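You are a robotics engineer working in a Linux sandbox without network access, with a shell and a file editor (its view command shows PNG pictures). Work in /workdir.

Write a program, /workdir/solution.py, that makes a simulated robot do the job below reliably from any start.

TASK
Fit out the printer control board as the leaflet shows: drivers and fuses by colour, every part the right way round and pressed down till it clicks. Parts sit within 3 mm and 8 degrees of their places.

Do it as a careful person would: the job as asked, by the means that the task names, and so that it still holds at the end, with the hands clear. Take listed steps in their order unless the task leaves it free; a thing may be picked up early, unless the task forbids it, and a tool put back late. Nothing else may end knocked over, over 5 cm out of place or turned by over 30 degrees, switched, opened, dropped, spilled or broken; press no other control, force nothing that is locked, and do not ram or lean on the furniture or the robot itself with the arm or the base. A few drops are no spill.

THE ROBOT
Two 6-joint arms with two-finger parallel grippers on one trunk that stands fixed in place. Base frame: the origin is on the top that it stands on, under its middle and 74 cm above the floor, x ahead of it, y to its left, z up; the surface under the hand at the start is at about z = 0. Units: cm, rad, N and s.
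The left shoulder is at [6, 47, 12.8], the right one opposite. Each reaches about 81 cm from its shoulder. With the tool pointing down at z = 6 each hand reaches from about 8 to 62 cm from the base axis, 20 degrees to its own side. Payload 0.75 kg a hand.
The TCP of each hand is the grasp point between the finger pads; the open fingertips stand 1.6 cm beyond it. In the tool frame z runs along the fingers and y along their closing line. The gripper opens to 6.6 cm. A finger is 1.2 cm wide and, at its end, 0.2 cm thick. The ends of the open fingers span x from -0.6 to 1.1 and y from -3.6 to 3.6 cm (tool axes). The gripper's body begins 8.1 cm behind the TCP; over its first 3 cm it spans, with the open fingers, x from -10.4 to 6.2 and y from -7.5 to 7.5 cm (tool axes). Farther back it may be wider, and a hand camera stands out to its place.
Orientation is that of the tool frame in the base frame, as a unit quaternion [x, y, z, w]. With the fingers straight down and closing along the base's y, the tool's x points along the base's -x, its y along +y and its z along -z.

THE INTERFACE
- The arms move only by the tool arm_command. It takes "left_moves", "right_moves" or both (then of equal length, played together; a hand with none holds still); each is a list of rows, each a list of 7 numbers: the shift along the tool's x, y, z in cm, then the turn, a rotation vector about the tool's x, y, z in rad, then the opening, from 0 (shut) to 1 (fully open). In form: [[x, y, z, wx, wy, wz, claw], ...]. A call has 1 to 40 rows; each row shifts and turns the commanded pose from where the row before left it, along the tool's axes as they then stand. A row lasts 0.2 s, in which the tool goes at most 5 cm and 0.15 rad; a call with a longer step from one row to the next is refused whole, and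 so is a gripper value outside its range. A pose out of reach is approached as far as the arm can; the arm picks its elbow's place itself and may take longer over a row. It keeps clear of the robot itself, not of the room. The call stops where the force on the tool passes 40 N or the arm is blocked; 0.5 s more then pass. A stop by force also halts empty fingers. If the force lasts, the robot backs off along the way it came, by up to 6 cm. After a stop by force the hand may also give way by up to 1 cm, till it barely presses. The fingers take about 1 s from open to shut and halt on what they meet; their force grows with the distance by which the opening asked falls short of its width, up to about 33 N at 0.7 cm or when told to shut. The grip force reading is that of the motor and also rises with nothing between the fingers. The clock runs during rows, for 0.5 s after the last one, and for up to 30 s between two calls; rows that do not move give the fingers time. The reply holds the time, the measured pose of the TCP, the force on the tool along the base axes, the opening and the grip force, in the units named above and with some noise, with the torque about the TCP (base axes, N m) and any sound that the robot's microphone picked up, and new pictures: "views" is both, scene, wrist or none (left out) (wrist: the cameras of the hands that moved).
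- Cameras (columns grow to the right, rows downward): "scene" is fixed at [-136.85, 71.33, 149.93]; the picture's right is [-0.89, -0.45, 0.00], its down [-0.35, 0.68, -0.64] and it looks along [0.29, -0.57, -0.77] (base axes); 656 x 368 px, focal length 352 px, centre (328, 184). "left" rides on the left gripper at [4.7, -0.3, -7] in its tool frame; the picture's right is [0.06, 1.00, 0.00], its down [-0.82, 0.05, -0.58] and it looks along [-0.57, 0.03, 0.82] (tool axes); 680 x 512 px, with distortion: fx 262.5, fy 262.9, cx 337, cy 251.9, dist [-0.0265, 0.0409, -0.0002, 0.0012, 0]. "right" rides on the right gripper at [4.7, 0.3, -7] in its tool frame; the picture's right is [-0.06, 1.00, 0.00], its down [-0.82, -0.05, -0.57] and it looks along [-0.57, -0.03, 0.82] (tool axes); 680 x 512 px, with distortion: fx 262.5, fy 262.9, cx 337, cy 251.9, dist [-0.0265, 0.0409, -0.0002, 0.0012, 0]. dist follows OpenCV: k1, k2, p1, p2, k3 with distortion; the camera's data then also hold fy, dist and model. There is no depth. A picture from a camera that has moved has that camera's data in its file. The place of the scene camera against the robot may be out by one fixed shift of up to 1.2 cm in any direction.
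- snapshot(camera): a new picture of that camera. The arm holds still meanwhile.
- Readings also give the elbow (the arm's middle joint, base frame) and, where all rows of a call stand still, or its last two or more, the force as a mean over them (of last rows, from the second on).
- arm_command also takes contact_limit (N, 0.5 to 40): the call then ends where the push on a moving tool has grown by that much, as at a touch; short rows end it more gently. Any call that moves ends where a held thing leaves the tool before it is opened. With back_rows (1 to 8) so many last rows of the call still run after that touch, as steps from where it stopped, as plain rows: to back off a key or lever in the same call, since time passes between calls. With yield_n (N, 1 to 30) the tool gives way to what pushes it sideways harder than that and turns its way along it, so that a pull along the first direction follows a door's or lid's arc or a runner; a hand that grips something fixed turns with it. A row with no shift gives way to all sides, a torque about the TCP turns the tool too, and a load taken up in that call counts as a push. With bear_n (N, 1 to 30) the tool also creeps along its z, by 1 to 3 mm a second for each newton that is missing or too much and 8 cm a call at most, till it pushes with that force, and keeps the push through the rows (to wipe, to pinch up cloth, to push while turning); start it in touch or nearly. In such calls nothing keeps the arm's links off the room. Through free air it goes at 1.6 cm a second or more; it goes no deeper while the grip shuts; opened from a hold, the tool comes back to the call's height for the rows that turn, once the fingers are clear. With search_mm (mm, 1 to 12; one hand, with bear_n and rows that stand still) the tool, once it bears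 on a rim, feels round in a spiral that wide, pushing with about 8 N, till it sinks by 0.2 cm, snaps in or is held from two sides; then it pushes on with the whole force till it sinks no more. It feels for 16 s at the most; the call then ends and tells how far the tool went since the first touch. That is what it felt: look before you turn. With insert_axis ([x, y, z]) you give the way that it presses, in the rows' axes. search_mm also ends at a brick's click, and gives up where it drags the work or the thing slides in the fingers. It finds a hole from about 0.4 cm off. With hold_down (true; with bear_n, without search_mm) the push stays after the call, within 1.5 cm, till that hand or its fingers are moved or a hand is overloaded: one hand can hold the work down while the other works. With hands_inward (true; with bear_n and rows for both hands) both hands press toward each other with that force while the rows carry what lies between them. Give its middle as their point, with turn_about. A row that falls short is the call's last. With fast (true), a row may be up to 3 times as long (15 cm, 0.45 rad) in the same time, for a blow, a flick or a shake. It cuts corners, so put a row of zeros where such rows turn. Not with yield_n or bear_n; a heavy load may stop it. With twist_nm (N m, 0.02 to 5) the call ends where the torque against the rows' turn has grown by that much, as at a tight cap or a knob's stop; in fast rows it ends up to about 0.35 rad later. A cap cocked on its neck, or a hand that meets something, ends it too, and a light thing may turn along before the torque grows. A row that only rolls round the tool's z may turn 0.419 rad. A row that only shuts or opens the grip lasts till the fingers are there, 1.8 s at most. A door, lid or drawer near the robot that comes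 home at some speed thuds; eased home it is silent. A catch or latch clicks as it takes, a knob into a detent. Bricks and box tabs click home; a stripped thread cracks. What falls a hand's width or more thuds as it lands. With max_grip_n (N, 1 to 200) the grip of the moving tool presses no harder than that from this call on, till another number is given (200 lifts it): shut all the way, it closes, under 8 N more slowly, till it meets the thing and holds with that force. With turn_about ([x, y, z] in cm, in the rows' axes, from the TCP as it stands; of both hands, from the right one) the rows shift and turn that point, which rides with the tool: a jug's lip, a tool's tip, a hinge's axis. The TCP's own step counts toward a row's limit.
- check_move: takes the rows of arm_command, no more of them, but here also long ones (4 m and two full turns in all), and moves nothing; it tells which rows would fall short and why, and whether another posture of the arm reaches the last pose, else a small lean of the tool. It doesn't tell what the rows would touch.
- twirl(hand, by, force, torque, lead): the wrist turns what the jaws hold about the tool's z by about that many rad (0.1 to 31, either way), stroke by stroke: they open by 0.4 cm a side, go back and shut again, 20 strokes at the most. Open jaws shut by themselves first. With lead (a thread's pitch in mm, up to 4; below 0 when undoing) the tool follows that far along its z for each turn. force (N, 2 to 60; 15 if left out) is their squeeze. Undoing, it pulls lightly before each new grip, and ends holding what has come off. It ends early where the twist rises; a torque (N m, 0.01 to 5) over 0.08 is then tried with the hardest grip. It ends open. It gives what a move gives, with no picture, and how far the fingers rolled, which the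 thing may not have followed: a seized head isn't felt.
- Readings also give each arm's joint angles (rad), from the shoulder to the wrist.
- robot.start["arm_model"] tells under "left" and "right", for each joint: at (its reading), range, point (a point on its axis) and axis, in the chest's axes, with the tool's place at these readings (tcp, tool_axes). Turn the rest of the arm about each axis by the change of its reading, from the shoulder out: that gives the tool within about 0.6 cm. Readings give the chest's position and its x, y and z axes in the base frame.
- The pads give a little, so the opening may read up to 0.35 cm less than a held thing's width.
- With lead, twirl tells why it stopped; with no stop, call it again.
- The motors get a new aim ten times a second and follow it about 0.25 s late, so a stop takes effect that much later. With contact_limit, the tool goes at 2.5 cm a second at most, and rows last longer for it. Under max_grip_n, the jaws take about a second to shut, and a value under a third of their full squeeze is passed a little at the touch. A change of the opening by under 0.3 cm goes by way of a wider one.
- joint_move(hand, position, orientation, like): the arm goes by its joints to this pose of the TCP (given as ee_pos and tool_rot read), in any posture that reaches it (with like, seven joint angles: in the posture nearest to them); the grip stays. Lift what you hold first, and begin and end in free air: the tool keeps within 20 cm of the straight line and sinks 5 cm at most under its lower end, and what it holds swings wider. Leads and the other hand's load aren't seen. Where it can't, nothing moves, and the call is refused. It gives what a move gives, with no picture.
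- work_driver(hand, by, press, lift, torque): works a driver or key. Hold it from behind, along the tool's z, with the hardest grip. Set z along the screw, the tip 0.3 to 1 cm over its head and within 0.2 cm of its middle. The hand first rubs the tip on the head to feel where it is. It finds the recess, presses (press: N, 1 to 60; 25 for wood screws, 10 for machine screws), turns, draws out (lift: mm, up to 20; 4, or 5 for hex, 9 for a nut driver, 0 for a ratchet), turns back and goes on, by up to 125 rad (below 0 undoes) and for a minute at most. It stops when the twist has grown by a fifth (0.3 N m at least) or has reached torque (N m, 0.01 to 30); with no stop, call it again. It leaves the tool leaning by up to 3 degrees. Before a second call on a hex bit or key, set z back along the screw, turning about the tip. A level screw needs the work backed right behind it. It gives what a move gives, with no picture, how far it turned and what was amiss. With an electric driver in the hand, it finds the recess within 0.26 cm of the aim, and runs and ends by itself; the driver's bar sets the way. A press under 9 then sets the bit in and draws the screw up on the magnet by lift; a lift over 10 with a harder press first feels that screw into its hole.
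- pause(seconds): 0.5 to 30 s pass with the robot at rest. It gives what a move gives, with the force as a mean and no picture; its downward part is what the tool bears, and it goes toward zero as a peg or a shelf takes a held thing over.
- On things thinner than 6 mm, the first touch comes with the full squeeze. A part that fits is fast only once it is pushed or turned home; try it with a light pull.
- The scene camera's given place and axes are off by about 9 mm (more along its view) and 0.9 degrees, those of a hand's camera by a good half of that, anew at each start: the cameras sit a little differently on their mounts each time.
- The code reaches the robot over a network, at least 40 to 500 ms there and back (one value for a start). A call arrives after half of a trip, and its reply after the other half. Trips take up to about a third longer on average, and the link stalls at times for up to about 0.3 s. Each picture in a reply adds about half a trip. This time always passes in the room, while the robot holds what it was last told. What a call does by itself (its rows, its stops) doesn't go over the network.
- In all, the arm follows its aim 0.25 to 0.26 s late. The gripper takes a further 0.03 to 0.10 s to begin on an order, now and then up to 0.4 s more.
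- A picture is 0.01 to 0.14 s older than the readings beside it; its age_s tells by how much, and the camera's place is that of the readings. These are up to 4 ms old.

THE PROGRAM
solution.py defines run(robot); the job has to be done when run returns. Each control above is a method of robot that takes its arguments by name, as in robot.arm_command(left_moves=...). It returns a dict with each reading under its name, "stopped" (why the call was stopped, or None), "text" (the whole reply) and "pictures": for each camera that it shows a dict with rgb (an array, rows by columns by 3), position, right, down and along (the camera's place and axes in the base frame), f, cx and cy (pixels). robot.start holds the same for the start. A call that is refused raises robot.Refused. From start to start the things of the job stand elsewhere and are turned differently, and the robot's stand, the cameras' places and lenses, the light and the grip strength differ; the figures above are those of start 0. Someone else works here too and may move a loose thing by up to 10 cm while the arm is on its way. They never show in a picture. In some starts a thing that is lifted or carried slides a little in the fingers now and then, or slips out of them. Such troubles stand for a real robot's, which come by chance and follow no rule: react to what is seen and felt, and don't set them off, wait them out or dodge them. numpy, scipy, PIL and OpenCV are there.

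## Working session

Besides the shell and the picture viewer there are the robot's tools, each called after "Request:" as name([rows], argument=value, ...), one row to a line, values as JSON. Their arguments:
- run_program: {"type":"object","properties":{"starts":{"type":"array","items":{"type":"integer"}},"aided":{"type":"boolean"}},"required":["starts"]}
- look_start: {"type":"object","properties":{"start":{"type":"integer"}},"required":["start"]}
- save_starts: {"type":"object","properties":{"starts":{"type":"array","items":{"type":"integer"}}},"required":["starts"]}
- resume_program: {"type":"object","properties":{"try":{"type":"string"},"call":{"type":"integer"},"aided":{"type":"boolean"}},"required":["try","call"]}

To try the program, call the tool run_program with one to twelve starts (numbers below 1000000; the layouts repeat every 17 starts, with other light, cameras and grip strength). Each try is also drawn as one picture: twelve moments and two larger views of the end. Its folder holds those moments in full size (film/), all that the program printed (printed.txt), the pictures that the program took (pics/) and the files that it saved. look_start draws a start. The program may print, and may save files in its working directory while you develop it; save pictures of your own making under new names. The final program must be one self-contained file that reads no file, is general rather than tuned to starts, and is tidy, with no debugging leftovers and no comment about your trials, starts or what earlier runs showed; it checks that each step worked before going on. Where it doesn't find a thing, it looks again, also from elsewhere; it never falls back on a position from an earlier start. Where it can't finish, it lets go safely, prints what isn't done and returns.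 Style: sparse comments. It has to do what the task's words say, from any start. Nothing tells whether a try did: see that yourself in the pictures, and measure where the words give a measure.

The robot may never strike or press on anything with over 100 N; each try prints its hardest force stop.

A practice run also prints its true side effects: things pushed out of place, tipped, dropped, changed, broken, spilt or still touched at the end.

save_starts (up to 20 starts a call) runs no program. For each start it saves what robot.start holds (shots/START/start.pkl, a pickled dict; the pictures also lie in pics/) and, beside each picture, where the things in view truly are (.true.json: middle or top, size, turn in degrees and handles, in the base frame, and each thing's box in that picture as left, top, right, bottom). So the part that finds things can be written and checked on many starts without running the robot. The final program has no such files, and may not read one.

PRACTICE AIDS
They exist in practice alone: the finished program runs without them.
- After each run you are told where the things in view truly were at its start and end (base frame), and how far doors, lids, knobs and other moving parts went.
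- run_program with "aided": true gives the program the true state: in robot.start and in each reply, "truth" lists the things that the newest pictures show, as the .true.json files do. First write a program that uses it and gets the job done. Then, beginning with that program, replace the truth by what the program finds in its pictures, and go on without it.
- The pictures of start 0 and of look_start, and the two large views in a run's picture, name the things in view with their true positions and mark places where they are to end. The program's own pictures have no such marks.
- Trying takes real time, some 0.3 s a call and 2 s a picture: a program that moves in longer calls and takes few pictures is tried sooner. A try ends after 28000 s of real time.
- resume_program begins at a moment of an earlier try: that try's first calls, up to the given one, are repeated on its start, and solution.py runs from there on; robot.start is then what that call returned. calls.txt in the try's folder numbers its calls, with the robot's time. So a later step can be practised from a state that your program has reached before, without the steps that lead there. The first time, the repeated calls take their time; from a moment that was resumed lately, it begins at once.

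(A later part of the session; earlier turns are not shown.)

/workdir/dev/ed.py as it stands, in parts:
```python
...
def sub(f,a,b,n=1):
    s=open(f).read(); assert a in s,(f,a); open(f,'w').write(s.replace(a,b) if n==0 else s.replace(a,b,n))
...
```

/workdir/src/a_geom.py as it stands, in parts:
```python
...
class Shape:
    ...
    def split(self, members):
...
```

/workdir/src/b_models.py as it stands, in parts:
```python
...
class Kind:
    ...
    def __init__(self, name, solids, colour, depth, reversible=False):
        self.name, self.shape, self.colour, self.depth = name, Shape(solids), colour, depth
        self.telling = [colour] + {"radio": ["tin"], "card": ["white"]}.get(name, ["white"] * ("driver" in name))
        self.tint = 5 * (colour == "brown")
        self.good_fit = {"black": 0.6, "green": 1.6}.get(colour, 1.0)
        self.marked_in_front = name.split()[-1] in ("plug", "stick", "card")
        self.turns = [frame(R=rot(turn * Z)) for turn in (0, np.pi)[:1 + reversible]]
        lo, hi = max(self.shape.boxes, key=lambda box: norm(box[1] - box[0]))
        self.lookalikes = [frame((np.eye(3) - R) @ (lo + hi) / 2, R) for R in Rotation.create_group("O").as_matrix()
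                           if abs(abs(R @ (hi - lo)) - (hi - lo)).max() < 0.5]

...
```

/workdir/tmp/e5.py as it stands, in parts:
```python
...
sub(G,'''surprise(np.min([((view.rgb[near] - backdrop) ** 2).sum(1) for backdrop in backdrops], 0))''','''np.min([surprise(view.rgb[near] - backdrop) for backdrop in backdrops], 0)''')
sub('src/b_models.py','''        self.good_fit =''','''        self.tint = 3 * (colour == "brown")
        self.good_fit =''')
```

```bash
cd /workdir; cat src/j_job.py
```

```text
from i_bench import *

# ---------------------------------------------------------------- the job

# How far beside its seat a part is offered, try after try, along the camera's view.
OFFERS = (0, 0, 0, 0.2, -0.2)


class Fitter(Bench):
    def come_down(self, arm, hand, opening=None, views="wrist"):
        """Brings a hand to a pose, the last of the way straight from above."""
        above = arm.reach(raised(hand, 1), -0.02)
        self.go(arm, above, opening)
        arm.jump(above)
        if stopped := arm.follow(arm.line(hand, stride=0.5), views=views):
            raise Trouble(stopped)

    def rise(self, arm, height, views="none"):
        if stopped := arm.follow(arm.line(raised(arm.hand(), height), stride=1), views=views):
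            raise Trouble(stopped)

    def let_go(self, part, opening):
        """Opens the fingers while the hand still bears down a little, so that it pulls on no latch."""
        arm = self.working
        if part.held is not None and arm.width > part.grip - 0.15:
            part.pose = arm.hand() @ part.held
        part.held, arm.load = None, np.zeros((0, 3))
        arm.push(arm.joints, arm.hand()[:3, 3], -2 * Z)
        arm.send([], opening)

    def check_hold(self, part, stopped=None):
        part.pose = self.working.hand() @ part.held
        if stopped or abs(self.working.width - part.grip) > min(0.25, 0.6 * part.grip):
            raise Trouble(stopped or "it slipped out")

    def take_hold(self, part, plan):
        arm = plan.arm
        self.come_down(arm, raised(part.pose @ plan.grasp, 2), max(plan.wide, 2.8))
        view = arm.view()
        found = self.track(part, view, part.middle, np.eye(3), (0.15, 0.15, 0.04), (0.005, 0.005, 0.03))
        report("pre", part, found, [view], boxes=self.boxes(part))  # DEV
        if found.fit + found.agreement > 0.5 and norm(found.middle - part.middle) < 0.6:
            part.pose = found.pose
        elif part.trouble != "it has moved":
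            raise Trouble("it has moved")
        part.failed.append(plan.grasp)
        if plan.wide < 2.5:
            arm.send([], plan.wide)
        miss = arm.settle(part.pose @ plan.grasp, 0.07)
        if miss > 0.35:
            raise Trouble("the fingers met something")
        arm.relax(0)
        report("grip", part, miss=miss, width=arm.width - plan.width, off=gap(arm.hand(), part.pose @ plan.grasp)[:3] * 10)  # DEV
        if abs(arm.width + 0.09 - plan.width) > min(0.16, 0.4 * plan.width):
            arm.relax(min(arm.width + 0.6, OPEN))
            raise Trouble("the grip was wrong")
        ideal = inv(plan.grasp)
        part.held = nudge(ideal, gap(inv(arm.hand()) @ part.pose, ideal) * (1, 0, 1, 0, 1, 0))
        part.grip, arm.load = arm.width, carry(part.held, part.kind.shape.corners)

    def look_at_held(self, part, view):
        """Corrects how a part sits in the fingers: by little, unless it has clearly slid."""
        self.check_hold(part)
        hand = view.arm.hand()
        found = self.track(part, view, hand[:3, 3], hand[:3, :3], (0.06, 0.03, 0.04), 0.003)
        slid = self.track(part, view, hand[:3, 3], hand[:3, :3], (0.2, 0.03, 0.2), (0.003, 0.1, 0.003),
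                          ((0.3, 0, 0), (-0.3, 0, 0), (0.2, 0, 0.5)))
        report("held", part, found, [view], boxes=self.boxes(part), gain=slid.fit - found.fit, by=gap(inv(hand) @ slid.pose, part.held)[[0, 2, 4]] * (10, 10, 57))  # DEV
        part.pose = (slid if slid.fit > found.fit + 0.5 and slid.agreement > found.agreement else found).pose
        part.held = inv(hand) @ part.pose

    def pick(self, part, plan):
        self.take_hold(part, plan)
        self.rise(plan.arm, 2.5, "wrist")
        self.look_at_held(part, plan.arm.view())

    def put_down(self, part, goal, opening):
        arm = self.working
        self.come_down(arm, raised(goal, 0.6) @ inv(part.held), views="none")
        self.check_hold(part)
        arm.follow(arm.line(raised(goal, -0.1) @ inv(part.held), stride=0.3))
        self.let_go(part, opening)
        self.rise(arm, 3)
        part.failed.clear()

    def press(self, arm, point, way):
        """Presses down, harder and harder, till something is heard or stays stuck well short of the end of its way."""
        start = arm.hand()
        for force in (11, 17, 23, 29):
            before = arm.hand()[2, 3]
            joints = arm.reach(raised(start, before - start[2, 3]), -1)
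            stopped = arm.push(joints, point, -force * Z, np.outer((6, -6, 0), SHAKE) * (not arm.clicked))
            *aside, sunk = (start - arm.hand())[:3, 3]
            say("press", force, sunk * 10, np.array(aside) * 10, arm.force, arm.clicked, quiet=True)  # DEV
            blocked = force > 20 and way - sunk > 0.4 and before - arm.hand()[2, 3] < 0.06
            if stopped or arm.sound or blocked or norm(aside) > 0.35 or sunk > way + 0.4:
                break

    def insert(self, part, plan):
        arm, depth = plan.arm, part.kind.depth
        seat, goal = inv(self.board.pose) @ plan.goal, plan.goal

        def miss(height):
            return gap(frame(aside + height * Z) @ goal, arm.hand() @ part.held)[[0, 1, 2, 5]]

        def lower(height, shakes):
            self.check_hold(part, arm.guide(part.pose[:3, 3], np.minimum(miss(height), (1, 1, 0, 1)), shakes))
            return norm(miss(0)[:2]), -miss(0)[2]

        for _ in range(3):
            self.come_down(arm, raised(goal, depth + 0.9) @ inv(part.held))
            view, arm.sound = arm.view(), None
            self.look_at_held(part, view)
            goal = self.board_in(view) @ seat
            aside = OFFERS[part.offers % len(OFFERS)] * np.cross(arm.hand()[:3, 1], Z)
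            part.offers += 1
            report("hover", part, goal=goal, board=gap(goal, plan.goal)[:3] * 10)  # DEV
            for clearance in (0.65, 0.4, 0.25, 0.25):
                beside, above = lower(depth + clearance, (16, -13, 10, -7, 4, 0))
                report("poise", part, miss=miss(depth) * (10, 10, 10, 57))  # DEV
                if above < depth + (0.35 if beside < 0.06 else 0):
                    break
            if beside < 0.25 and not arm.sound:
                beside, above = lower(0.2 if part.base else depth - 0.7, (-5, 5, -5, 5, -5, 4, 0))
            report("down", part, miss=miss(0) * (10, 10, 10, 57))  # DEV
            if arm.clicked or not arm.sound and beside < 0.3 and above < max(depth - 0.08, 0.4):
                self.press(arm, goal[:3, 3], above)
                report("pressed", part, miss=miss(0) * (10, 10, 10, 57), click=arm.clicked)  # DEV
                if arm.clicked or not arm.sound and norm(miss(0)[:3]) < 0.25:
                    return
                if not arm.sound:
                    self.rise(arm, depth + 1)
                    break
            self.rise(arm, depth + 1)
        raise Trouble("it did not go in")

    def press_home(self, part):
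        """Presses on a part that stands in its seat, with the shut fingers."""
        top, space = part.pose @ frame(part.kind.shape.hi[2] * Z), self.space(part)
        hands = [top @ frame(R=facing(yaw * DEG, lean * DEG)) for yaw in range(45, 360, 90) for lean in (0, -15, 15)]
        cost, arm, hand = min(((strain(arm, hand), arm, hand) for arm in self.arms for hand in hands
                               if space.room(hand, hand_balls(0)) > 0.1), key=lambda option: option[0], default=(np.inf, 0, 0))
        if cost == np.inf:
            raise Trouble("no room to press")
        self.come_down(arm, raised(hand, 0.6), 0, "none")
        arm.sound = None
        for height in (0.3, -0.15):
            arm.guide(hand[:3, 3], gap(raised(hand, height), arm.hand())[[0, 1, 2, 5]], (-8, 6, -4, 0))
        self.press(arm, hand[:3, 3], 0.3)
        part.clicked = arm.clicked
        report("home", part, click=arm.clicked, off=gap(arm.hand(), hand)[:3] * 10)  # DEV
        self.rise(arm, 2)

    def stuck(self, part):
        foot = carry(inv(self.board.pose) @ part.pose, part.kind.shape.vertices[part.kind.shape.vertices[:, 2] < 0.01])
        return part.pose[2, 2] > 0.985 and foot[:, 2].max() < PCB - 0.35 and over_pcb(foot).any()

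    def slide_off(self, part):
        """Works a part whose legs are caught under the PCB to its edge, and puts it on the table."""
        board, kind = self.board.pose, part.kind
        part.pose = frame(part.pose[:3, 3], rot(heading(part.pose) * Z))
        fittings = Space([(inv(board) @ T, lo, hi, colour) for T, lo, hi, colour in self.boxes(part, PLATE)[1:]
                          if norm(carry(T, np.add(lo, hi) / 2) - part.middle) < 14])
        plan = plan_slide(self.arms, kind, part.pose, board, self.space(part), fittings, part.failed)
        if plan.cost == np.inf:
            raise Trouble("no grasp")
        report("slide", part, plan=plan, steps=len(plan.way))  # DEV
        self.take_hold(part, plan)
        arm, force, passed = plan.arm, 5, 0
        way = [frame(arm.hand()[:3, 3] - plan.way[0][:3, 3]) @ hand for hand in plan.way]
        way += [frame((way[-1] - way[max(len(way) - 5, 0)])[:3, 3] * k / 3) @ way[-1] for k in range(1, 8)]
        for _ in range(90):
            hand = arm.hand()
            passed += np.argmin([norm(gap(each, hand) * (1, 1, 0, 0, 0, 0.5)) for each in way[passed:]])
            self.check_hold(part)
            if passed >= len(plan.way) or not over_pcb(carry(inv(board) @ part.pose, kind.shape.vertices)).any():
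                break
            ahead = (way[passed + 4] - hand)[:3, 3] * (1, 1, 0)
            pull = min(force, 25) * ahead / max(norm(ahead), 0.3)
            stopped = arm.push(arm.reach(way[passed + 1], -1), hand[:3, 3], pull, np.outer((0, 1, -1, 1, -1, 0), 0.14 * np.eye(6)[5]))
            moved = norm(gap(arm.hand(), hand) * (1, 1, 0, 0, 0, 1))
            say("drag", passed, force, moved, gap(arm.hand(), way[passed])[[0, 1, 2, 5]], arm.width, quiet=True)  # DEV
            force = max(force + 2 * int(moved < 0.15) - 2 * int(moved > 0.4), 3)
            if stopped or force > 35:
                raise Trouble("it is stuck")
        arm.relax()
        low = arm.hand()[2, 3]
        self.rise(arm, 1)
        if arm.hand()[2, 3] < low + 0.5:
            raise Trouble("it is stuck")
        self.rise(arm, 2)
        self.set_aside(part)

    def set_aside(self, part):
        """Puts a held part on the table, tilted as it is."""
        arm, space, options = self.working, self.space(part), []
        self.check_hold(part)
        for spot, yaw in itertools.product(self.free_spots(part), np.arange(-180, 180, 30) * DEG):
            R = rot(yaw * Z) @ part.pose[:3, :3]
            goal = frame(spot - (part.kind.shape.vertices @ R[2]).min() * Z, R)
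            hand = goal @ inv(part.held)
            options.append((strain(arm, hand) + 0.1 * abs(yaw) + squeeze(space, raised(hand, 0.2), arm.width)[0], goal))
        self.put_down(part, min(options, key=lambda option: option[0])[1], arm.width + 1.2)

    def off_seat(self, part, board):
        """How far a part is from its seat: sideways, upward, and turned."""
        seat = board @ part.seat
        shift = part.middle - carry(seat, part.kind.shape.middle)
        return np.array([norm(shift[:2]), abs(shift[2]), part.kind.turn_between(part.pose, seat)])

    def confirm(self, part, view):
        """Counts a part as fitted if a picture shows it in its seat."""
        board = self.board_in(view)
        part.pose = board @ inv(self.board.pose) @ part.pose
        found = self.track(part, view, part.pose[:3, 3], np.eye(3), (0.08, 0.08, 0.05), 0.04)
        report("check", part, found, [view], boxes=self.boxes(part), seat=board @ part.seat)  # DEV
        part.pose = found.pose
        if found.agreement > 0.6 and (self.off_seat(part, board) < (0.25, 0.2, 5 * DEG)).all():
            self.accept(part)

    def accept(self, part):
        part.fitted, part.pose = True, self.board.pose @ part.seat
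        self.board.features.pop(part.base or SOCKETS[part.name], None)
        if not part.base:
            self.board.features[part] = part.kind.shape.moved(part.seat)
        report("done", part)  # DEV

    def fit_again(self, latest):
        """Takes out and puts in the parts near which a latch was heard to open, till as many have shut again."""
        def unlatched():
            return sum(part.fitted for part in self.parts) - sum(arm.latches for arm in self.arms)

        places = np.array([place for arm in self.arms for place in arm.pops]).reshape(-1, 3)
        on_top = [part for part in self.parts if part.fitted and not any(each.fitted and each.base is part for each in self.parts)]
        on_top.sort(key=lambda part: norm(places - part.middle, axis=1).min(initial=99) + 5 * (part is latest))
        for part in on_top[:3]:
            if unlatched() > 0:
                say("AGAIN", part.name)  # DEV
                part.fitted, part.clicked, part.pressed = False, False, True
                self.board.features.pop(part, None)
                self.persist(part, self.advance, lambda: part.fitted)
        self.working.latches += unlatched()
        for arm in self.arms:
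            arm.pops.clear()

    def advance(self, part):
        """Does the next thing that brings a part nearer to being fitted."""
        self.find(part)
        off = self.off_seat(part, self.board.pose)
        if part.clicked and (off < (0.6, 0.35, 10 * DEG)).all():
            return self.accept(part)
        if not part.pressed and (off < (0.4, 0.6 * part.kind.depth + 0.1, 12 * DEG)).all():
            part.pressed = True
            return self.press_home(part)
        part.clicked = False
        if self.stuck(part):
            return self.slide_off(part)
        seats, space = [self.board.pose @ part.seat @ turn for turn in part.kind.turns], self.space(part)
        lowest = carry(part.pose, part.kind.shape.vertices)[:, 2].min()
        start = raised(part.pose, -lowest * (lowest < 0.15))
        plan = min(plan_moves(self.arms, part.kind, start, seats, space, part.failed), key=COST)
        if plan.cost > 9:
            first, onward = plan_stopover(self.arms, part.kind, start, seats, space, self.free_spots(part), part.failed)
            if first.cost < np.inf and (plan.cost == np.inf or max(first.cost, onward) < plan.cost - 1):
                report("stage", part, plan=first, onward=onward)  # DEV
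                self.pick(part, first)
                return self.put_down(part, first.goal, first.loose)
        if plan.cost == np.inf:
            raise Trouble("no grasp")
        report("plan", part, plan=plan)  # DEV
        self.pick(part, plan)
        self.insert(part, plan)
        self.let_go(part, plan.loose)
        self.rise(plan.arm, 2.5, "wrist")
        part.clicked, part.pressed, part.pose = plan.arm.clicked, bool(plan.arm.sound), plan.goal
        if part.clicked:
            self.confirm(part, plan.arm.view())

    def recover(self, part):
        """Gets the hand empty and clear after a step has failed."""
        arm = self.working
        with contextlib.suppress(Trouble):
            if part.held is not None and not self.stuck(part):
                self.set_aside(part)
        if part.held is not None:
            part.pose = arm.hand() @ part.held
            self.let_go(part, min(part.grip + 0.6, OPEN))
            part.pose = raised(part.pose, min(2 - part.middle[2], 0))
        with contextlib.suppress(Trouble):
            self.rise(arm, 2.5)

    def persist(self, part, step, done):
        for _ in range(14):
            try:
                if done() or part.searches > 3:
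                    return
                if give_up(part): return  # DEV
                step(part)
            except Trouble as trouble:
                say("TROUBLE", part.name, str(trouble)[:60])  # DEV
                part.trouble = str(trouble)
                self.recover(part)

    def clear_away(self, part):
        self.find(part)
        if self.stuck(part):
            self.slide_off(part)
        else:
            part.cleared = True

    def work(self):
        self.take_stock(self.get_bearings())
        report("stock", self.parts)  # DEV
        for part in self.parts:
            self.persist(part, self.clear_away, lambda: part.cleared or part.pose is not None and (
                abs(carry(inv(self.board.pose), part.middle)[:2]) > (11.5, 7.7)).any())
        for part in self.parts:
            if not wanted(part): continue  # DEV
            if not part.base or part.base.fitted:
                self.persist(part, self.advance, lambda: part.fitted)
                self.fit_again(part)


def run(robot):
    fitter = Fitter(robot)
    try:
        fitter.work()
        fitter.go(fitter.working, fitter.parked(fitter.working), OPEN)
    except Trouble as trouble:
        print("Stopped:", trouble)
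    for part in fitter.parts:
        if not part.fitted:
            if part.trouble == "not reached": continue  # DEV
            print(f"Not fitted: the {part.name} ({part.trouble})")
```

```bash
cd /workdir; cat src/h_plan.py src/f_space.py
```

```text
from g_scene import *

# ---------------------------------------------------------------- choosing a grasp


@functools.lru_cache
def grasps(kind):
    """Ways to hold a part, in families of one width and direction: (width, hands in the part's frame, costs)."""
    shape, families = kind.shape, []
    for axis in (0, 1):
        across, width = 1 - axis, float(shape.size[axis])
        outer = shape.boxes[shape.boxes[:, 1, axis] > shape.hi[axis] - 0.05]
        face = np.zeros((3600, 3))
        face[:, [across, 2]] = (np.indices((60, 60)).reshape(2, -1).T + 0.5) / 60
        face = (shape.lo + face * shape.size) * (1 - np.eye(3)[axis])
        inside = (outer[:, None, 0] < face) & (face < outer[:, None, 1])
        face = face[inside[..., [across, 2]].all(2).any(0)]
        for sign, tilt in itertools.product((1, -1), np.arange(-180, 180, 7.5) * DEG):
            closing = sign * np.eye(3)[axis]
            along = rot(tilt * closing) @ -Z
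            R = np.c_[np.cross(closing, along), closing, along]
            x, _, z = (face @ R).T
            tips = np.array([(x.mean() + side, 0, z.min() + depth) for side in (0, -0.25, 0.25, -0.5, 0.5)
                             for depth in (0.2, 0.27, 0.34, 0.42, 0.5, 0.6, 0.7, 0.8, 0.9, 1.05, 1.2, 1.5)])
            back, aside = tips[:, 2:] - z, x - tips[:, :1]
            touch = (back > 0) & (aside > -0.485 - 0.36 * back) & (aside < 0.485 + 0.2 * back)
            area = touch.sum(1) * shape.size[across] * shape.size[2] / 3600
            off_axis = abs(touch @ face[:, across]) / (touch.sum(1) + 1)
            costs = 1 / np.sqrt(np.minimum(area, 1.2) + 1e-3) + 1.5 * off_axis + 0.15 * back.max(1)
            costs += 2 * np.maximum(back.min(1) - 0.25, 0) + 0.3 * abs(tips[:, 0] - x.mean())
            order = [k for k in np.argsort(costs) if area[k] > 0.03]
            if order:
                families.append((width, np.array([frame(R @ tips[k], R) for k in order]), costs[order]))
    return families


def strain(arm, hand):
    """A cost for a slanted hand and for joints near their ends; infinite out of reach."""
    slant = np.arccos(max(-1, min(-hand[2, 2], 1))) / DEG
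    joints = arm.reach(hand, 0.05) if slant < 62 else None
    if joints is None or arm.reach(raised(hand, 3), 0.02) is None:
        return np.inf
    return (slant / 42) ** 2 + 0.5 * np.exp(-abs(joints[:, None] - LIMITS) / 0.2).sum()


def roomy(space, hands, width):
    """For some hands close to each other, whether there is room for them, shut on a part."""
    balls = hand_balls(width)
    if space.room(hands[0], balls) < -1.5:
        return np.zeros(len(hands), bool)
    tips = (balls[balls[:, 2] > -0.5, :3] @ hands[:, :3, :3].mT + hands[:, None, :3, 3]).reshape(-1, 3)
    near = space.distances(tips[:1])[:, 0] < 5
    return space.distances(tips, near).min(0, initial=1).reshape(len(hands), -1).min(1) > 0.06


def squeeze(space, hand, width):
    """A cost for how tight it is where the open hand comes straight down, and the opening that suits best."""
    options = [(np.inf, width)]
    for play in (0.55, 0.35, 0.2):
        balls, room = hand_balls(width + 2 * play), 0.4
        for height in (0, 0.5, 1.2, 2.4):
            room = min(room, space.room(raised(hand, height), balls, 0.4))
            if room < 0.03:
                break
        else:
            options.append((0.1 / (room + 0.05) + 0.12 / play, width + 2 * play))
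            if room > 0.39:
                break
    return min(options)


NO_PLAN = SimpleNamespace(cost=np.inf)
COST = operator.attrgetter("cost")


def plan_moves(arms, kind, start, goals, space, failed=()):
    """For each goal, the cheapest arm and grasp that take a part there; grasps like those that failed cost more."""
    usable, plans = [], []
    for (width, hands, costs), arm in itertools.product(grasps(kind), arms):
        if (first := strain(arm, start @ hands[0])) < np.inf:
            first += sum(np.exp(-norm(gap(hands[0], grasp)[3:]) / 0.5) for grasp in failed)
            fits = roomy(space, start @ hands, width)
            if fits.any():
                usable.append((arm, width, hands[fits], first + costs[fits], {}))
    for goal in goals:
        best = NO_PLAN
        seconds = [strain(arm, goal @ hands[0]) for arm, _, hands, *_ in usable]
        for second, (arm, width, hands, costs, taking) in sorted(zip(seconds, usable), key=lambda each: each[0] + each[1][3][0]):
            for k in np.flatnonzero(roomy(space, goal @ hands, width))[:16] if second + costs[0] + 0.9 < best.cost else ():
                if k not in taking and second + costs[k] + 0.9 < best.cost:
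                    taking[k] = squeeze(space, start @ hands[k], width)
                if k in taking and (cost := second + costs[k] + taking[k][0]) + 0.45 < best.cost:
                    leaving, loose = squeeze(space, goal @ hands[k], width)
                    best = min(best, SimpleNamespace(cost=cost + leaving, arm=arm, grasp=hands[k], width=width,
                                                     wide=taking[k][1], loose=loose, goal=goal), key=COST)
        plans.append(best)
    return plans


def stopovers(kind, spots):
    """Poses in which a part rests on the table, each with a cost for how easily it would tip."""
    for up in UPS[:6]:
        heights = kind.shape.vertices @ up
        slender = np.ptp(heights) / sorted(np.ptp(kind.shape.vertices[heights < heights.min() + 0.16], axis=0) + 0.01)[1]
        if slender < 3.5:
            for spot, R in itertools.product(spots, [lying(up, yaw) for yaw in YAWS]):
                yield 0.3 * slender, frame(spot + np.ptp(heights) / 2 * Z - R @ kind.shape.middle, R)


def plan_stopover(arms, kind, start, seats, space, spots, failed):
    """The move to the pose on the table from which, even if it lands askew, a part gets best to its seat."""
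    costs, poses = zip(*stopovers(kind, spots))
    onward = np.min([list(map(COST, plan_moves(arms, kind, seat, poses, space))) for seat in seats], 0)
    askew = grey_dilation(np.minimum(onward, 30).reshape(-1, len(YAWS)), (1, 3), mode="wrap").ravel()
    plans = plan_moves(arms, kind, start, poses, space, failed)
    costs = [0.5 * plan.cost + cost + 9 * (norm(gap(pose, start)) < 0.7) for plan, cost, pose in zip(plans, costs, poses)]
    best = np.argmin(costs + np.minimum(onward, 30) + 0.1 * askew)
    return plans[best], onward[best]


# ---------------------------------------------------------------- a way off the board for a part that is stuck in it

def over_pcb(points):
    return (abs(points[..., :2]) < PLATE.boxes[1, 1, :2] + 0.1).all(-1)


def way_off(outline, fingers, space):
    """The cost and the steps of the way that slides points of a part and of the fingers off the PCB."""
    pivot, step = outline.mean(0) * (1, 1, 0), 0.125
    cells = np.dstack(np.meshgrid(np.arange(-14, 14, step), np.arange(-10, 10, step), 0, indexing="ij")) + pivot % step
    points, yaws = np.vstack([outline, fingers]) - pivot, np.arange(-5, 6) * 15 * DEG
    rooms = {z: space.distances(cells.reshape(-1, 3) + z * Z).min(0).reshape(cells.shape[:2]) for z in set(points[:, 2].round(2))}
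    tolls, free = [], []
    for turned in (points @ rot(-yaw * Z) for yaw in yaws):
        room = np.min([np.roll(rooms[z], -np.rint(point[:2] / step).astype(int), (0, 1))
                       for point, z in zip(turned, points[:, 2].round(2))], 0)
        tolls.append(step * (1 + (0.25 / np.maximum(room + 0.05, 0.02)) ** 2))
        free.append(~np.any([over_pcb(cells + point) for point in turned[:len(outline)]], 0))
    (columns, rows), tolls = cells.shape[:2], np.ravel(tolls)
    lengths = {1: 1, rows: 1, rows - 1: 1.4, rows + 1: 1.4, rows * columns: 2}
    graph = diags([(tolls[k:] + tolls[:-k]) / 2 * length for k, length in lengths.items()], list(lengths), format="csr")
    costs, onward, _ = dijkstra(graph, False, np.flatnonzero(free), True, min_only=True)
    nodes = [len(yaws) // 2 * rows * columns + norm(cells - pivot, axis=2).argmin()]
    while onward[nodes[-1]] >= 0:
        nodes.append(onward[nodes[-1]])
    return costs[nodes[0]], [frame(cells[i, j], rot(yaws[k] * Z)) @ frame(-pivot)
                             for k, i, j in zip(*np.unravel_index(nodes, np.shape(free)))]


def plan_slide(arms, kind, start, board, space, fittings, failed):
    """The arm, the upright grasp on a part's top and the hand's way that bring the part off the board."""
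    shape, best = kind.shape, NO_PLAN
    top = shape.boxes[shape.boxes[:, 1, 2] > shape.hi[2] - 0.45]
    lo, hi = top[:, 0].min(0), top[:, 1].max(0)
    corners = carry(inv(board) @ start, ring(*shape.middle[:2], *shape.size[:2], 0)) * (1, 1, 0) + (PCB + 0.05) * Z
    outline = np.linspace(corners, np.roll(corners, 1, 0), 6, endpoint=False).reshape(-1, 3)
    lowest = max(lo[2], PCB - start[2, 3]) + 0.1
    for axis, height in itertools.product((0, 1), {max(min(lowest + up, hi[2] - 0.3), lowest) for up in (0, 0.25, 0.65)}):
        width, closing = float(hi[axis] - lo[axis]), np.eye(3)[axis]
        hands = [frame((*(lo + hi)[:2] / 2, height), np.c_[np.cross(Z, sign * closing), sign * closing, -Z]) for sign in (1, -1)]
        if squeeze(space, start @ hands[0], width)[0] == np.inf:
            continue
        fingers = carry(inv(board) @ start @ hands[0], hand_balls(width)[:, :3])
        toll, steps = way_off(outline, fingers[fingers[:, 2] < 3], fittings)
        for arm, hand in itertools.product(arms, hands):
            way = [board @ step @ inv(board) @ start @ hand for step in steps]
            sideways = sum(abs((b - a)[:3, 3] @ a[:3, 0]) for a, b in zip(way, way[1:])) / (0.125 * len(way))
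            taking, wide = squeeze(space, way[0], width)
            cost = 0.15 * toll + taking + 2 * sideways + 0.6 / (hi[2] - height) + max(strain(arm, each) for each in way)
            cost += sum(norm(gap(hand, grasp)) < 0.2 for grasp in failed) * 1.5
            best = min(best, SimpleNamespace(cost=cost, arm=arm, grasp=hand, width=width, wide=wide, loose=wide, way=way), key=COST)
    return best
from e_board import *

# ---------------------------------------------------------------- free space and ways through it

# Balls (x, y, z, radius) that cover the gripper's rail, camera, bracket and wrist.
BODY = np.array([(x, y, -9.2, 0.8) for x in (-2.1, 1.4) for y in np.linspace(-7.3, 7.3, 9)]
                + [(x, y, z, 0.8) for x, z in ((3.5, -9), (5, -8.5), (5.7, -9.6)) for y in (-0.9, 0.9)]
                + [(x, y, z, 1.2) for x, z in ((-5, -10.3), (-7.3, -10.5), (-9.4, -11), (-10.7, -13), (-11, -15.5))
                   for y in (-2.6, 0, 2.6)]
                + [(0, y, -11.5, 2.2) for y in (-6, 6)] + [(0, 0, z, 5.2) for z in (-15, -19, -23)])


@functools.lru_cache
def hand_balls(width):
    rings = np.vstack([finger(width, side, (0, 0.4, 0.9, 1.5, 2.2, 3, 4, 5.2, 6.8)) for side in (-1, 1)])
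    points = np.linspace(rings[:, :2], rings[:, 2:], 4).reshape(-1, 3)
    return np.vstack([np.c_[points, -0.05 * points[:, 2]], BODY])


class Space:
    """Obstacles as boxes, each a frame with its least and most corner and its colour."""

    def __init__(self, boxes):
        frames, lo, hi, self.colours = map(np.array, zip(*boxes))
        self.axes, self.halves = frames[:, :3, :3], (hi - lo) / 2
        self.middles = frames[:, :3, 3] + np.einsum("kij,kj->ki", self.axes, (lo + hi) / 2)

    def cast(self, origin, rays):
        """For each ray, the colour that it meets first and after how many of its lengths."""
        ahead, spokes = rays.mean(0) / norm(rays.mean(0)), self.middles - origin
        spread = np.arccos(np.min(rays @ ahead / norm(rays, axis=1)) - 1e-9)
        aside = norm(np.cross(spokes, ahead), axis=1) * np.cos(spread) - spokes @ ahead * np.sin(spread)
        near = aside < norm(self.halves, axis=1)
        start, way = -spokes[near, None] @ self.axes[near], rays @ self.axes[near] + 1e-9
        middle, half = -start / way, abs(self.halves[near, None] / way)
        enter, leave = np.maximum.reduce((middle - half).T).T, np.minimum.reduce((middle + half).T).T
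        lengths = np.where((0 < enter) & (enter < leave), enter, np.inf)
        return self.colours[near][lengths.argmin(0)], lengths.min(0)

    def distances(self, points, which=slice(None)):
        beyond = abs((points - self.middles[which, None]) @ self.axes[which]) - self.halves[which, None]
        return norm(np.maximum(beyond, 0), axis=2) + np.minimum(beyond.max(2), 0)

    def room(self, T, balls, enough=3.0):
        """How far balls that ride with a frame stay from the nearest obstacle."""
        points = carry(T, balls[:, :3])
        extent = (abs(self.axes) @ self.halves[..., None])[..., 0] + enough
        near = (abs(points - self.middles[:, None]) < extent[:, None] + balls[:, 3:]).all(2)
        boxes, used = near.any(1), near.any(0)
        return (self.distances(points[used], boxes) - balls[used, 3]).min(initial=enough)


def lifted(arm, joints, height, righting):
    """Joint readings that bring a hand up to a height, upright by a share, and in as far as it must come."""
    hand = arm.hand(joints)
    inward = (np.array([24, 22 * arm.sign, 0]) - hand[:3, 3]) * (1, 1, 0)
    for pull in 0.35 * righting + np.arange(0, 0.6, 0.03):
        shift = pull * inward + max(height - hand[2, 3], 0) * Z
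        found = arm.reach(nudge(hand, np.r_[shift, righting * np.cross(Z, hand[:3, 2])]))
        if found is not None and abs(found - joints).max() < 2:
            return found
    return joints - 0.02 * max(height - hand[2, 3], 0) * np.eye(6)[1]


def route(arm, goal, space, opening):
    """The lowest way to the goal that keeps the hand and its load well clear."""
    balls = np.vstack([hand_balls(arm.width), hand_balls(opening), np.c_[arm.load, np.zeros(len(arm.load))]])
    ends = [arm.hand(joints) for joints in (arm.joints, goal)]
    rooms, tips = np.array([space.room(end, balls) for end in ends]), np.array(ends)[:, :3, 3]
    best = (-np.inf, [])
    for height, righting in ((0, 0), (5, 0), (8, 0), (11, 0), (10, 0.4), (14, 0.7), (19, 1)):
        path = arm.sweep([arm.joints, *(lifted(arm, joints, height, righting) for joints in (arm.joints, goal)), goal])
        hands = [arm.hand(q) for a, b in zip([arm.joints] + path, path) for q in ((a + b) / 2, b)]
        spare = min(space.room(hand, balls) - min(2, *(rooms - 0.3 + 0.2 * norm(tips - hand[:3, 3], axis=1)))
                    for hand in hands)
        best = max(best, (spare, path), key=lambda option: option[0])
        if spare >= 0:
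            break
    return best[1]
```

```bash
cd /workdir; cat dev/t_exam.py; cat dev/only.py; cat dev/summ.py; cat tmp/w7.py; ls runs | tail -30
```

```text
from replay import *
import g_scene
from g_scene import *
import time,os,multiprocessing as mp
cv2.setNumThreads(1)
tl=lambda T:np.arccos(T[2,2].clip(-1,1))/DEG
def verdict(f,t):
    if t is None or norm((f.middle-t['centre'])*(1,1,3))>1.4: return 'far'
    if abs(tl(f.pose)-t['tilt'])>10: return 'tilt'
    per=360/len(f.kind.turns)
    if t['tilt']<30 and abs((heading(f.pose)/DEG-t['yaw']+per/2)%per-per/2)>10: return 'yaw'
    return 'ok'
def job(r):
    R=Run(r); seen=set(); out=[]
    for i,d in R.tagged('exam'):
        kind=KINDS[d['kind']]; key=(d['kind'],d['views'][0])
        if key in seen or not any(w in d['kind'] for w in WANT): continue
        seen.add(key); t=truth_at(R.L,i,kind,d['point']); there=t is not None and norm((t['centre']-d['point'])[:2])<1.8
        if not there and d['fit']<0.1: continue
        vs=[R.view(k) for k in d['views']]; res=[]
        for v in VARS:
            exec(v,globals())
            f=recognise(vs,kind,d['point'],Space(d['boxes']),True,d['hints'][1:],d['hints'][:1])
            res.append((verdict(f,truth_at(R.L,i,kind,f.middle)),f.fit,f.agreement,f.lead,f.belief))
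        out.append((r,i,kind.name,there,res))
    return out
WANT=sys.argv[2].split(','); VARS=sys.argv[3:] or ['']
if __name__=='__main__':
    runs=sorted(d.split('/')[-1] for p in sys.argv[1].split(',') for d in glob.glob('/workdir/runs/%s*'%p))
    out=sum(mp.Pool(2,maxtasksperchild=1).map(job,runs,1),[]); pickle.dump(out,open('tmp/exam.pkl','wb'))
    for k in sorted({o[2] for o in out}):
        for n,v in enumerate(VARS):
            T=[o for o in out if o[2]==k and o[3]]; F=[o for o in out if o[2]==k and not o[3]]; ok=np.array([o[4][n][1:] for o in T if o[4][n][0]=='ok']).reshape(-1,4)
            print('%-12s v%d ok %d/%d'%(k,n,len(ok),len(T)),'B',np.sort(ok[:,3])[:4].round(1),'fit',np.sort(ok[:,0])[:3].round(1),'lead',np.sort(ok[:,2])[:3].round(1),'med',np.median(ok,0).round(1),'BAD',' '.join('%s:%d %s B%.1f L%.1f'%(o[0][1:3]+o[0][-3:],o[1],o[4][n][0],o[4][n][4],o[4][n][3]) for o in T if o[4][n][0]!='ok'),'| false',' '.join('%s:%d/%.1f'%(o[0][-2:],o[1],o[4][n][4]) for o in sorted(F,key=lambda o:-o[4][n][4]) if o[4][n][4]>1.3))
TAB={0: {'purple motor driver': [31.4, 22.4], 'red motor driver': [42.1, -1.6], 'yellow motor driver': [42.4, 23.0], 'pink motor driver': [30.6, 6.0], 'blue fuse': [27.0, -15.3], 'red fuse': [12.4, -20.6], 'relay': [13.2, -11.4], 'brown fuse': [11.3, -23.5]}, 1: {'purple motor driver': [30.5, 22.0], 'red motor driver': [39.2, 16.2], 'yellow motor driver': [38.0, 24.1], 'red fuse': [22.4, -36.9], 'relay': [33.3, -10.2], 'pink motor driver': [21.4, 7.1], 'blue fuse': [15.3, -21.7], 'brown fuse': [3.2, -19.5]}, 2: {'purple motor driver': [24.4, 25.9], 'red motor driver': [38.0, 2.2], 'yellow motor driver': [38.5, 17.6], 'pink motor driver': [26.3, 13.6], 'brown fuse': [25.2, -17.1], 'blue fuse': [25.3, -0.7], 'relay': [36.3, -7.2], 'red fuse':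 [3.4, -16.3]}, 3: {'purple motor driver': [25.8, 19.8], 'red motor driver': [28.9, 10.5], 'yellow motor driver': [33.4, 16.6], 'pink motor driver': [24.8, 4.9], 'relay': [35.3, -37.5], 'red fuse': [18.2, -29.7], 'blue fuse': [12.5, -17.3]}, 4: {'purple motor driver': [25.9, 24.8], 'red motor driver': [41.1, 0.1], 'yellow motor driver': [36.2, 25.2], 'pink motor driver': [31.3, 13.6], 'relay': [18.1, 5.3], 'brown fuse': [17.3, -23.6], 'red fuse': [12.2, -17.2], 'blue fuse': [9.4, -11.8]}, 5: {'purple motor driver': [26.0, 18.3], 'yellow motor driver': [43.7, 16.7], 'pink motor driver': [30.3, 9.8], 'blue fuse': [26.7, -9.6], 'relay': [22.7, -6.1], 'red motor driver': [46.4, 1.1], 'brown fuse': [18.0, -5.0], 'red fuse': [12.3, -18.1]}, 6: {'purple motor driver': [34.0, 7.1], 'red motor driver': [39.9, -8.7], 'yellow motor driver': [37.5, 11.8], 'pink motor driver': [29.5, 2.9], 'brown fuse': [21.5, -37.8], 'red fuse': [37.0, -42.7], 'relay': [41.1, -15.4], 'blue fuse': [4.1, -15.8]}, 7: {'purple motor driver': [17.6, 21.3], 'red motor driver': [24.2, 13.8], 'yellow motor driver': [36.9, 24.8], 'blue fuse': [19.8, -7.7], 'relay': [30.1, -35.0], 'pink motor driver': [13.6, 16.4], 'brown fuse': [15.6, -15.3], 'red fuse': [14.3, -27.4]}, 8: {'purple motor driver': [38.2, 25.2], 'red motor driver': [42.2, 7.1], 'yellow motor driver': [39.6, 13.4], 'pink motor driver': [27.0, 8.7], 'brown fuse': [27.2, -2.7], 'relay': [36.5, 3.3], 'red fuse': [6.9, -8.0], 'blue fuse': [10.4, -13.3]}, 9: {'purple motor driver': [28.1, 16.3], 'red motor driver': [32.0, 11.0], 'yellow motor driver': [28.9, 24.8], 'pink motor driver': [22.2, 8.9], 'relay': [39.4, -34.8], 'red fuse': [19.4, -33.9], 'blue fuse': [7.5, -7.8], 'brown fuse': [7.0, -14.5]}, 10: {'purple motor driver': [36.9, 22.9], 'red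 motor driver': [41.6, 0.2], 'yellow motor driver': [33.7, 20.4], 'pink motor driver': [25.5, 15.9], 'relay': [35.0, -14.6], 'red fuse': [7.4, -21.8], 'blue fuse': [19.7, -26.1], 'brown fuse': [7.0, -9.9]}, 11: {'purple motor driver': [25.9, 17.2], 'red motor driver': [40.2, 9.8], 'yellow motor driver': [26.2, 24.6], 'pink motor driver': [25.7, 12.4], 'relay': [37.5, -5.8], 'brown fuse': [18.8, -27.9], 'red fuse': [12.9, -33.0], 'blue fuse': [11.2, -8.7]}, 12: {'purple motor driver': [28.1, 21.0], 'red motor driver': [42.5, 5.3], 'yellow motor driver': [35.2, 15.0], 'pink motor driver': [20.5, 13.9], 'brown fuse': [26.4, -32.3], 'relay': [14.9, -17.3], 'red fuse': [3.3, -22.9], 'blue fuse': [12.1, -11.4]}, 13: {'purple motor driver': [32.5, 21.1], 'red motor driver': [27.3, 17.4], 'yellow motor driver': [45.5, 21.8], 'pink motor driver': [32.2, 12.8], 'red fuse': [24.6, -32.6], 'relay': [34.0, -35.8], 'brown fuse': [8.0, -22.3], 'blue fuse': [6.5, -6.1]}, 14: {'red motor driver': [39.9, 9.7], 'yellow motor driver': [23.4, 23.9], 'brown fuse': [22.7, -23.4], 'pink motor driver': [21.1, 10.3], 'red fuse': [16.2, -36.2], 'blue fuse': [6.6, -16.8], 'relay': [13.4, -29.2], 'purple motor driver': [16.9, 20.0]}, 15: {'purple motor driver': [32.3, 15.5], 'red motor driver': [41.9, -2.6], 'yellow motor driver': [40.4, 6.6], 'pink motor driver': [20.5, 10.2], 'brown fuse': [28.7, -13.4], 'red fuse': [27.2, -26.3], 'blue fuse': [24.0, -10.8], 'relay': [15.4, -34.3]}, 16: {'red motor driver': [31.7, 13.6], 'yellow motor driver': [35.1, 18.0], 'pink motor driver': [35.2, 4.9], 'blue fuse': [21.6, -21.5], 'relay': [22.3, -13.9], 'purple motor driver': [10.0, 17.2], 'brown fuse': [7.7, -19.8], 'red fuse': [16.1, -26.6]}}
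W={0: ['pink driver', 'brown'], 1: ['pink driver', 'narrow', 'relay'], 2: ['blue fuse', 'brown'], 5: ['radio', 'blue fuse', 'relay'], 7: ['blue fuse'], 8: ['brown'], 9: [], 11: ['brown'], 12: ['radio', 'pink driver'], 13: ['radio'], 14: ['yellow driver', 'pink driver'], 15: ['brown', 'blue fuse'], 16: ['narrow', 'relay']}
def wanted(part):
    T=[t for e in LOG[:24] for t in e.get('truth') or []]
    n=max(TAB,key=lambda n:sum(t['name'] in TAB[n] and norm(np.subtract(t['centre'][:2],TAB[n][t['name']]))<0.3 for t in T))
    return any(w in part.name for w in W[n]) and 'sink' not in part.name
import sys,re,glob,pickle,numpy as np
for d in sorted(glob.glob('/workdir/runs/%s*'%sys.argv[1])):
    L=pickle.load(open(d+'/slim.pkl','rb')); print('==',d.split('/')[-1],'L',int(d.split('start')[-1])%17); last=None; o=''
    for l in open(d+'/out.txt'):
        w=l.split(); tag=w[1]
        m=re.match(r'\d+ \w+ ((?:sink )?\w+ (?:driver|fuse|plug)|radio|relay|stick|card)',l)
        if m and tag!='stock' and m[1]!=last: last=m[1]; o+='\n%4s %-12s'%(w[0],last.replace(' driver','D'))
        f=lambda k:re.search(k+r' (\[.*?\]|\S+)',l)[1]
        v=lambda k:np.array(f(k)[1:-1].split(),float)
        if tag=='exam': o+=' E'+f('B')[:-1]
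        elif tag in('plan','stage','slide'): o+=' %s%s'%(tag,re.search(r'(left|right) (\S+)',l)[2][:-1])
        elif tag=='grip': o+=' g%.0f'%np.linalg.norm(v('off'))
        elif tag=='held' and float(f('gain'))>.5: o+=' SLID'
        elif tag=='down': o+=' d%.0f/%.0f'%(np.linalg.norm(v('miss')[:2]),v('miss')[2])
        elif tag=='press': o+=' p'+w[2]
        elif tag=='heard': o+=' '+{'snap':'*','pop':'POP'}.get(w[2],w[2])
        elif tag=='done': o+=' OK'
        elif tag in('TROUBLE','STOP','AGAIN','home'): o+=' '+tag+('('+' '.join(w[-3:])+')' if tag=='TROUBLE' else '')
    print(o[1:])
    T={}
    for e in L:
        for t in e.get('truth') or []:
            if re.search('motor driver|fuse$|plug|relay|radio|memory|sink',t['name']) and (t['name']!='heat sink' or t['centre'][2]>2.9 and t['centre'][2]<3.4): T[t['name']+(str(round(t['centre'][1]/1.65)) if t['name']=='heat sink' else '')]=t
    print('final',' '.join('%s z%.1f T%d;'%(k.replace(' motor','').replace(' terminal','').replace('memory ','').replace('heat ',''),t['centre'][2],t['tilt']) for k,t in T.items() if t['tilt']>1))
from replay import *
from g_scene import *
np.set_printoptions(precision=2,suppress=True)
k=KINDS['brown fuse']; rows=[]
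for r,i,c,yaw in (('023_start25',28,(27.95,-2.9,1.7),-88),('023_start28',97,(19.55,-27.55,1.55),167),('023_start28',111,(19.55,-27.55,1.55),167)):
    R=Run(r); d=space_at(R,i); vs=[R.view(j) for j in d['views']]; sp=Space(d['boxes'])
    T=frame(np.array(c)-k.shape.middle,rot(yaw*DEG*Z))
    for res in (11,40):
        P=[Patch(v,k,d['point'],res,sp) for v in vs]
        f=adjust(P,k,T,doubt_about(np.array(c),T,np.eye(3),.2,.03),slack=.08); g=judge(P,k,d['found'])
        print(r,i,res,'true',f.middle,'%.2f %.2f %.2f'%(f.score,f.fit,f.agreement),'found %.2f %.2f'%(g.score,g.fit),d['point'])
        if res==11:
            turns=[lying(up,y) for up in UPS for y in YAWS if (*up[:2],y<3)>(0,0,False)]
            G=distinct(k,guesses(P,k,d['point'],turns),30); print([(n,carry(x,k.shape.middle)) for n,x in enumerate(G) if k.turn_between(x,T)<.6])
    row=[]
    for p in P[:2]: row+=[cv2.resize(x.astype(np.float32),(230,230)) for x in(p.rgb,np.dstack([p.likely*150]*3),np.dstack([128+p.gains['brown']*50]*3))]
    rows.append(np.hstack(row))
cv2.imwrite('tmp/v.png',np.vstack(rows)[...,::-1].clip(0,255).astype(np.uint8))
012_start4
013_start1
013_start12
013_start2
013_start5
014_start5
015_start5
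016_start12
017_start0
017_start1
017_start2
018_start5
019_start2
020_start5
021_start21
021_start23
021_start26
021_start34
022_start20
022_start21
022_start23
022_start27
023_start18
023_start19
023_start22
023_start25
023_start28
023_start29
023_start30
023_start33
```

```bash
cd /workdir; cp -r src tmp/src_ctx8; cat > tmp/e.py <<'E'
from ed import *
sub('b_models','self.tint = 5 * (colour == "brown")','self.tint = 5 if colour == "brown" else 3 * (name.split()[-1] in ("driver", "plug", "radio"))')
E
cat dev/ed.py; ./py tmp/e.py; time ./py dev/t_exam.py 021,022,023 brown "COLOURS['brown']=(26,6,.2,.8,35,170)" "COLOURS['brown']=(26,6,.2,.8,20,170)" "COLOURS['brown']=(26,8,.2,.8,20,150)" ; cat tmp/w8.py
```

```text
import re
def sub(f,a,b,n=1):
    s=open(f).read(); assert a in s,(f,a); open(f,'w').write(s.replace(a,b) if n==0 else s.replace(a,b,n))
def between(f,a,b,new):
    s=open(f).read(); i=s.index(a); j=s.index(b,i) if b else len(s); open(f,'w').write(s[:i]+new+s[j:])
brown fuse   v0 ok 45/45 B [1.4 2.4 2.4 2.5] fit [0.4 0.4 0.5] lead [0.1 0.3 0.3] med [1.9 1.  1.  3. ] BAD  | false 28:46/2.0 28:70/1.8 25:133/1.8 28:94/1.8 21:1485/1.7 21:1490/1.7 25:140/1.7 28:40/1.6 28:88/1.6 21:1470/1.6 21:1475/1.6 21:1463/1.6 25:98/1.5 21:1423/1.5 25:119/1.4 28:68/1.4 25:65/1.4 25:30/1.4
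brown fuse   v1 ok 43/45 B [2.1 2.2 2.2 2.4] fit [0.2 0.2 0.3] lead [0.1 0.4 0.4] med [1.9 1.  1.  2.8] BAD 23t25:28 far B1.4 L0.1 23t28:97 far B1.9 L0.8 | false 28:46/2.0 21:1475/1.9 25:133/1.8 28:94/1.8 21:1485/1.7 21:1490/1.7 28:88/1.7 25:140/1.7 28:40/1.6 21:1470/1.6 21:1463/1.6 21:1480/1.5 21:1423/1.5 25:98/1.5 25:119/1.4 26:1084/1.4 25:30/1.4 25:65/1.4 28:68/1.3
brown fuse   v2 ok 43/45 B [2.1 2.1 2.2 2.4] fit [0.2 0.2 0.3] lead [0.1 0.4 0.5] med [1.9 1.  1.  2.8] BAD 23t25:28 far B1.4 L0.0 23t28:97 far B1.9 L0.8 | false 20:222/2.4 28:40/2.2 28:46/2.2 25:65/2.1 25:133/2.0 21:1470/1.8 21:1490/1.7 21:1475/1.7 21:1463/1.6 21:1480/1.5 25:30/1.5 21:1423/1.4
from replay import *
from g_scene import *
np.set_printoptions(precision=2,suppress=True)
k=KINDS['brown fuse']; rows=[]
for r,i,c,yaw in (('023_start25',28,(27.95,-2.9,1.7),-88),):
    R=Run(r); d=space_at(R,i); vs=[R.view(j) for j in d['views']]; sp=Space(d['boxes'])
    T=frame(np.array(c)-k.shape.middle,rot(yaw*DEG*Z))
    P=[Patch(v,k,np.array(c),40,sp) for v in vs]
    f=adjust(P,k,T,doubt_about(np.array(c),T,np.eye(3),.2,.03),slack=.08)
    for p in P:
        m=Match(p,k.shape,inv(p.camera)@f.pose); print(merit(m)); x0,y0,x1,y1=m.window
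        model=m.cover[...,1:]@m.paints+m.cover[...,:1]*m.behind
        rows.append(np.hstack([cv2.resize(x.astype(np.float32),(300,300)) for x in(p.rgb[y0:y1,x0:x1]*1.5,model*1.5,np.dstack([m.usable*(1-m.cover[...,0])*255]*3),np.dstack([p.strange[y0:y1,x0:x1]*75]*3),np.dstack([p.likely*150]*3))]))
cv2.imwrite('tmp/v.png',np.vstack(rows)[...,::-1].clip(0,255).astype(np.uint8))Traceback (most recent call last):
  File "/workdir/tmp/e.py", line 2, in <module>
    sub('b_models','self.tint = 5 * (colour == "brown")','self.tint = 5 if colour == "brown" else 3 * (name.split()[-1] in ("driver", "plug", "radio"))')
    ~~~^^^^^^^^^^^^^^^^^^^^^^^^^^^^^^^^^^^^^^^^^^^^^^^^^^^^^^^^^^^^^^^^^^^^^^^^^^^^^^^^^^^^^^^^^^^^^^^^^^^^^^^^^^^^^^^^^^^^^^^^^^^^^^^^^^^^^^^^^^^^^^^^^^
  File "/workdir/dev/ed.py", line 3, in sub
    s=open(f).read(); assert a in s,(f,a); open(f,'w').write(s.replace(a,b) if n==0 else s.replace(a,b,n))
      ~~~~^^^
FileNotFoundError: [Errno 2] No such file or directory: 'b_models'

real	2m8.227s
user	3m50.926s
sys	0m0.701s
```

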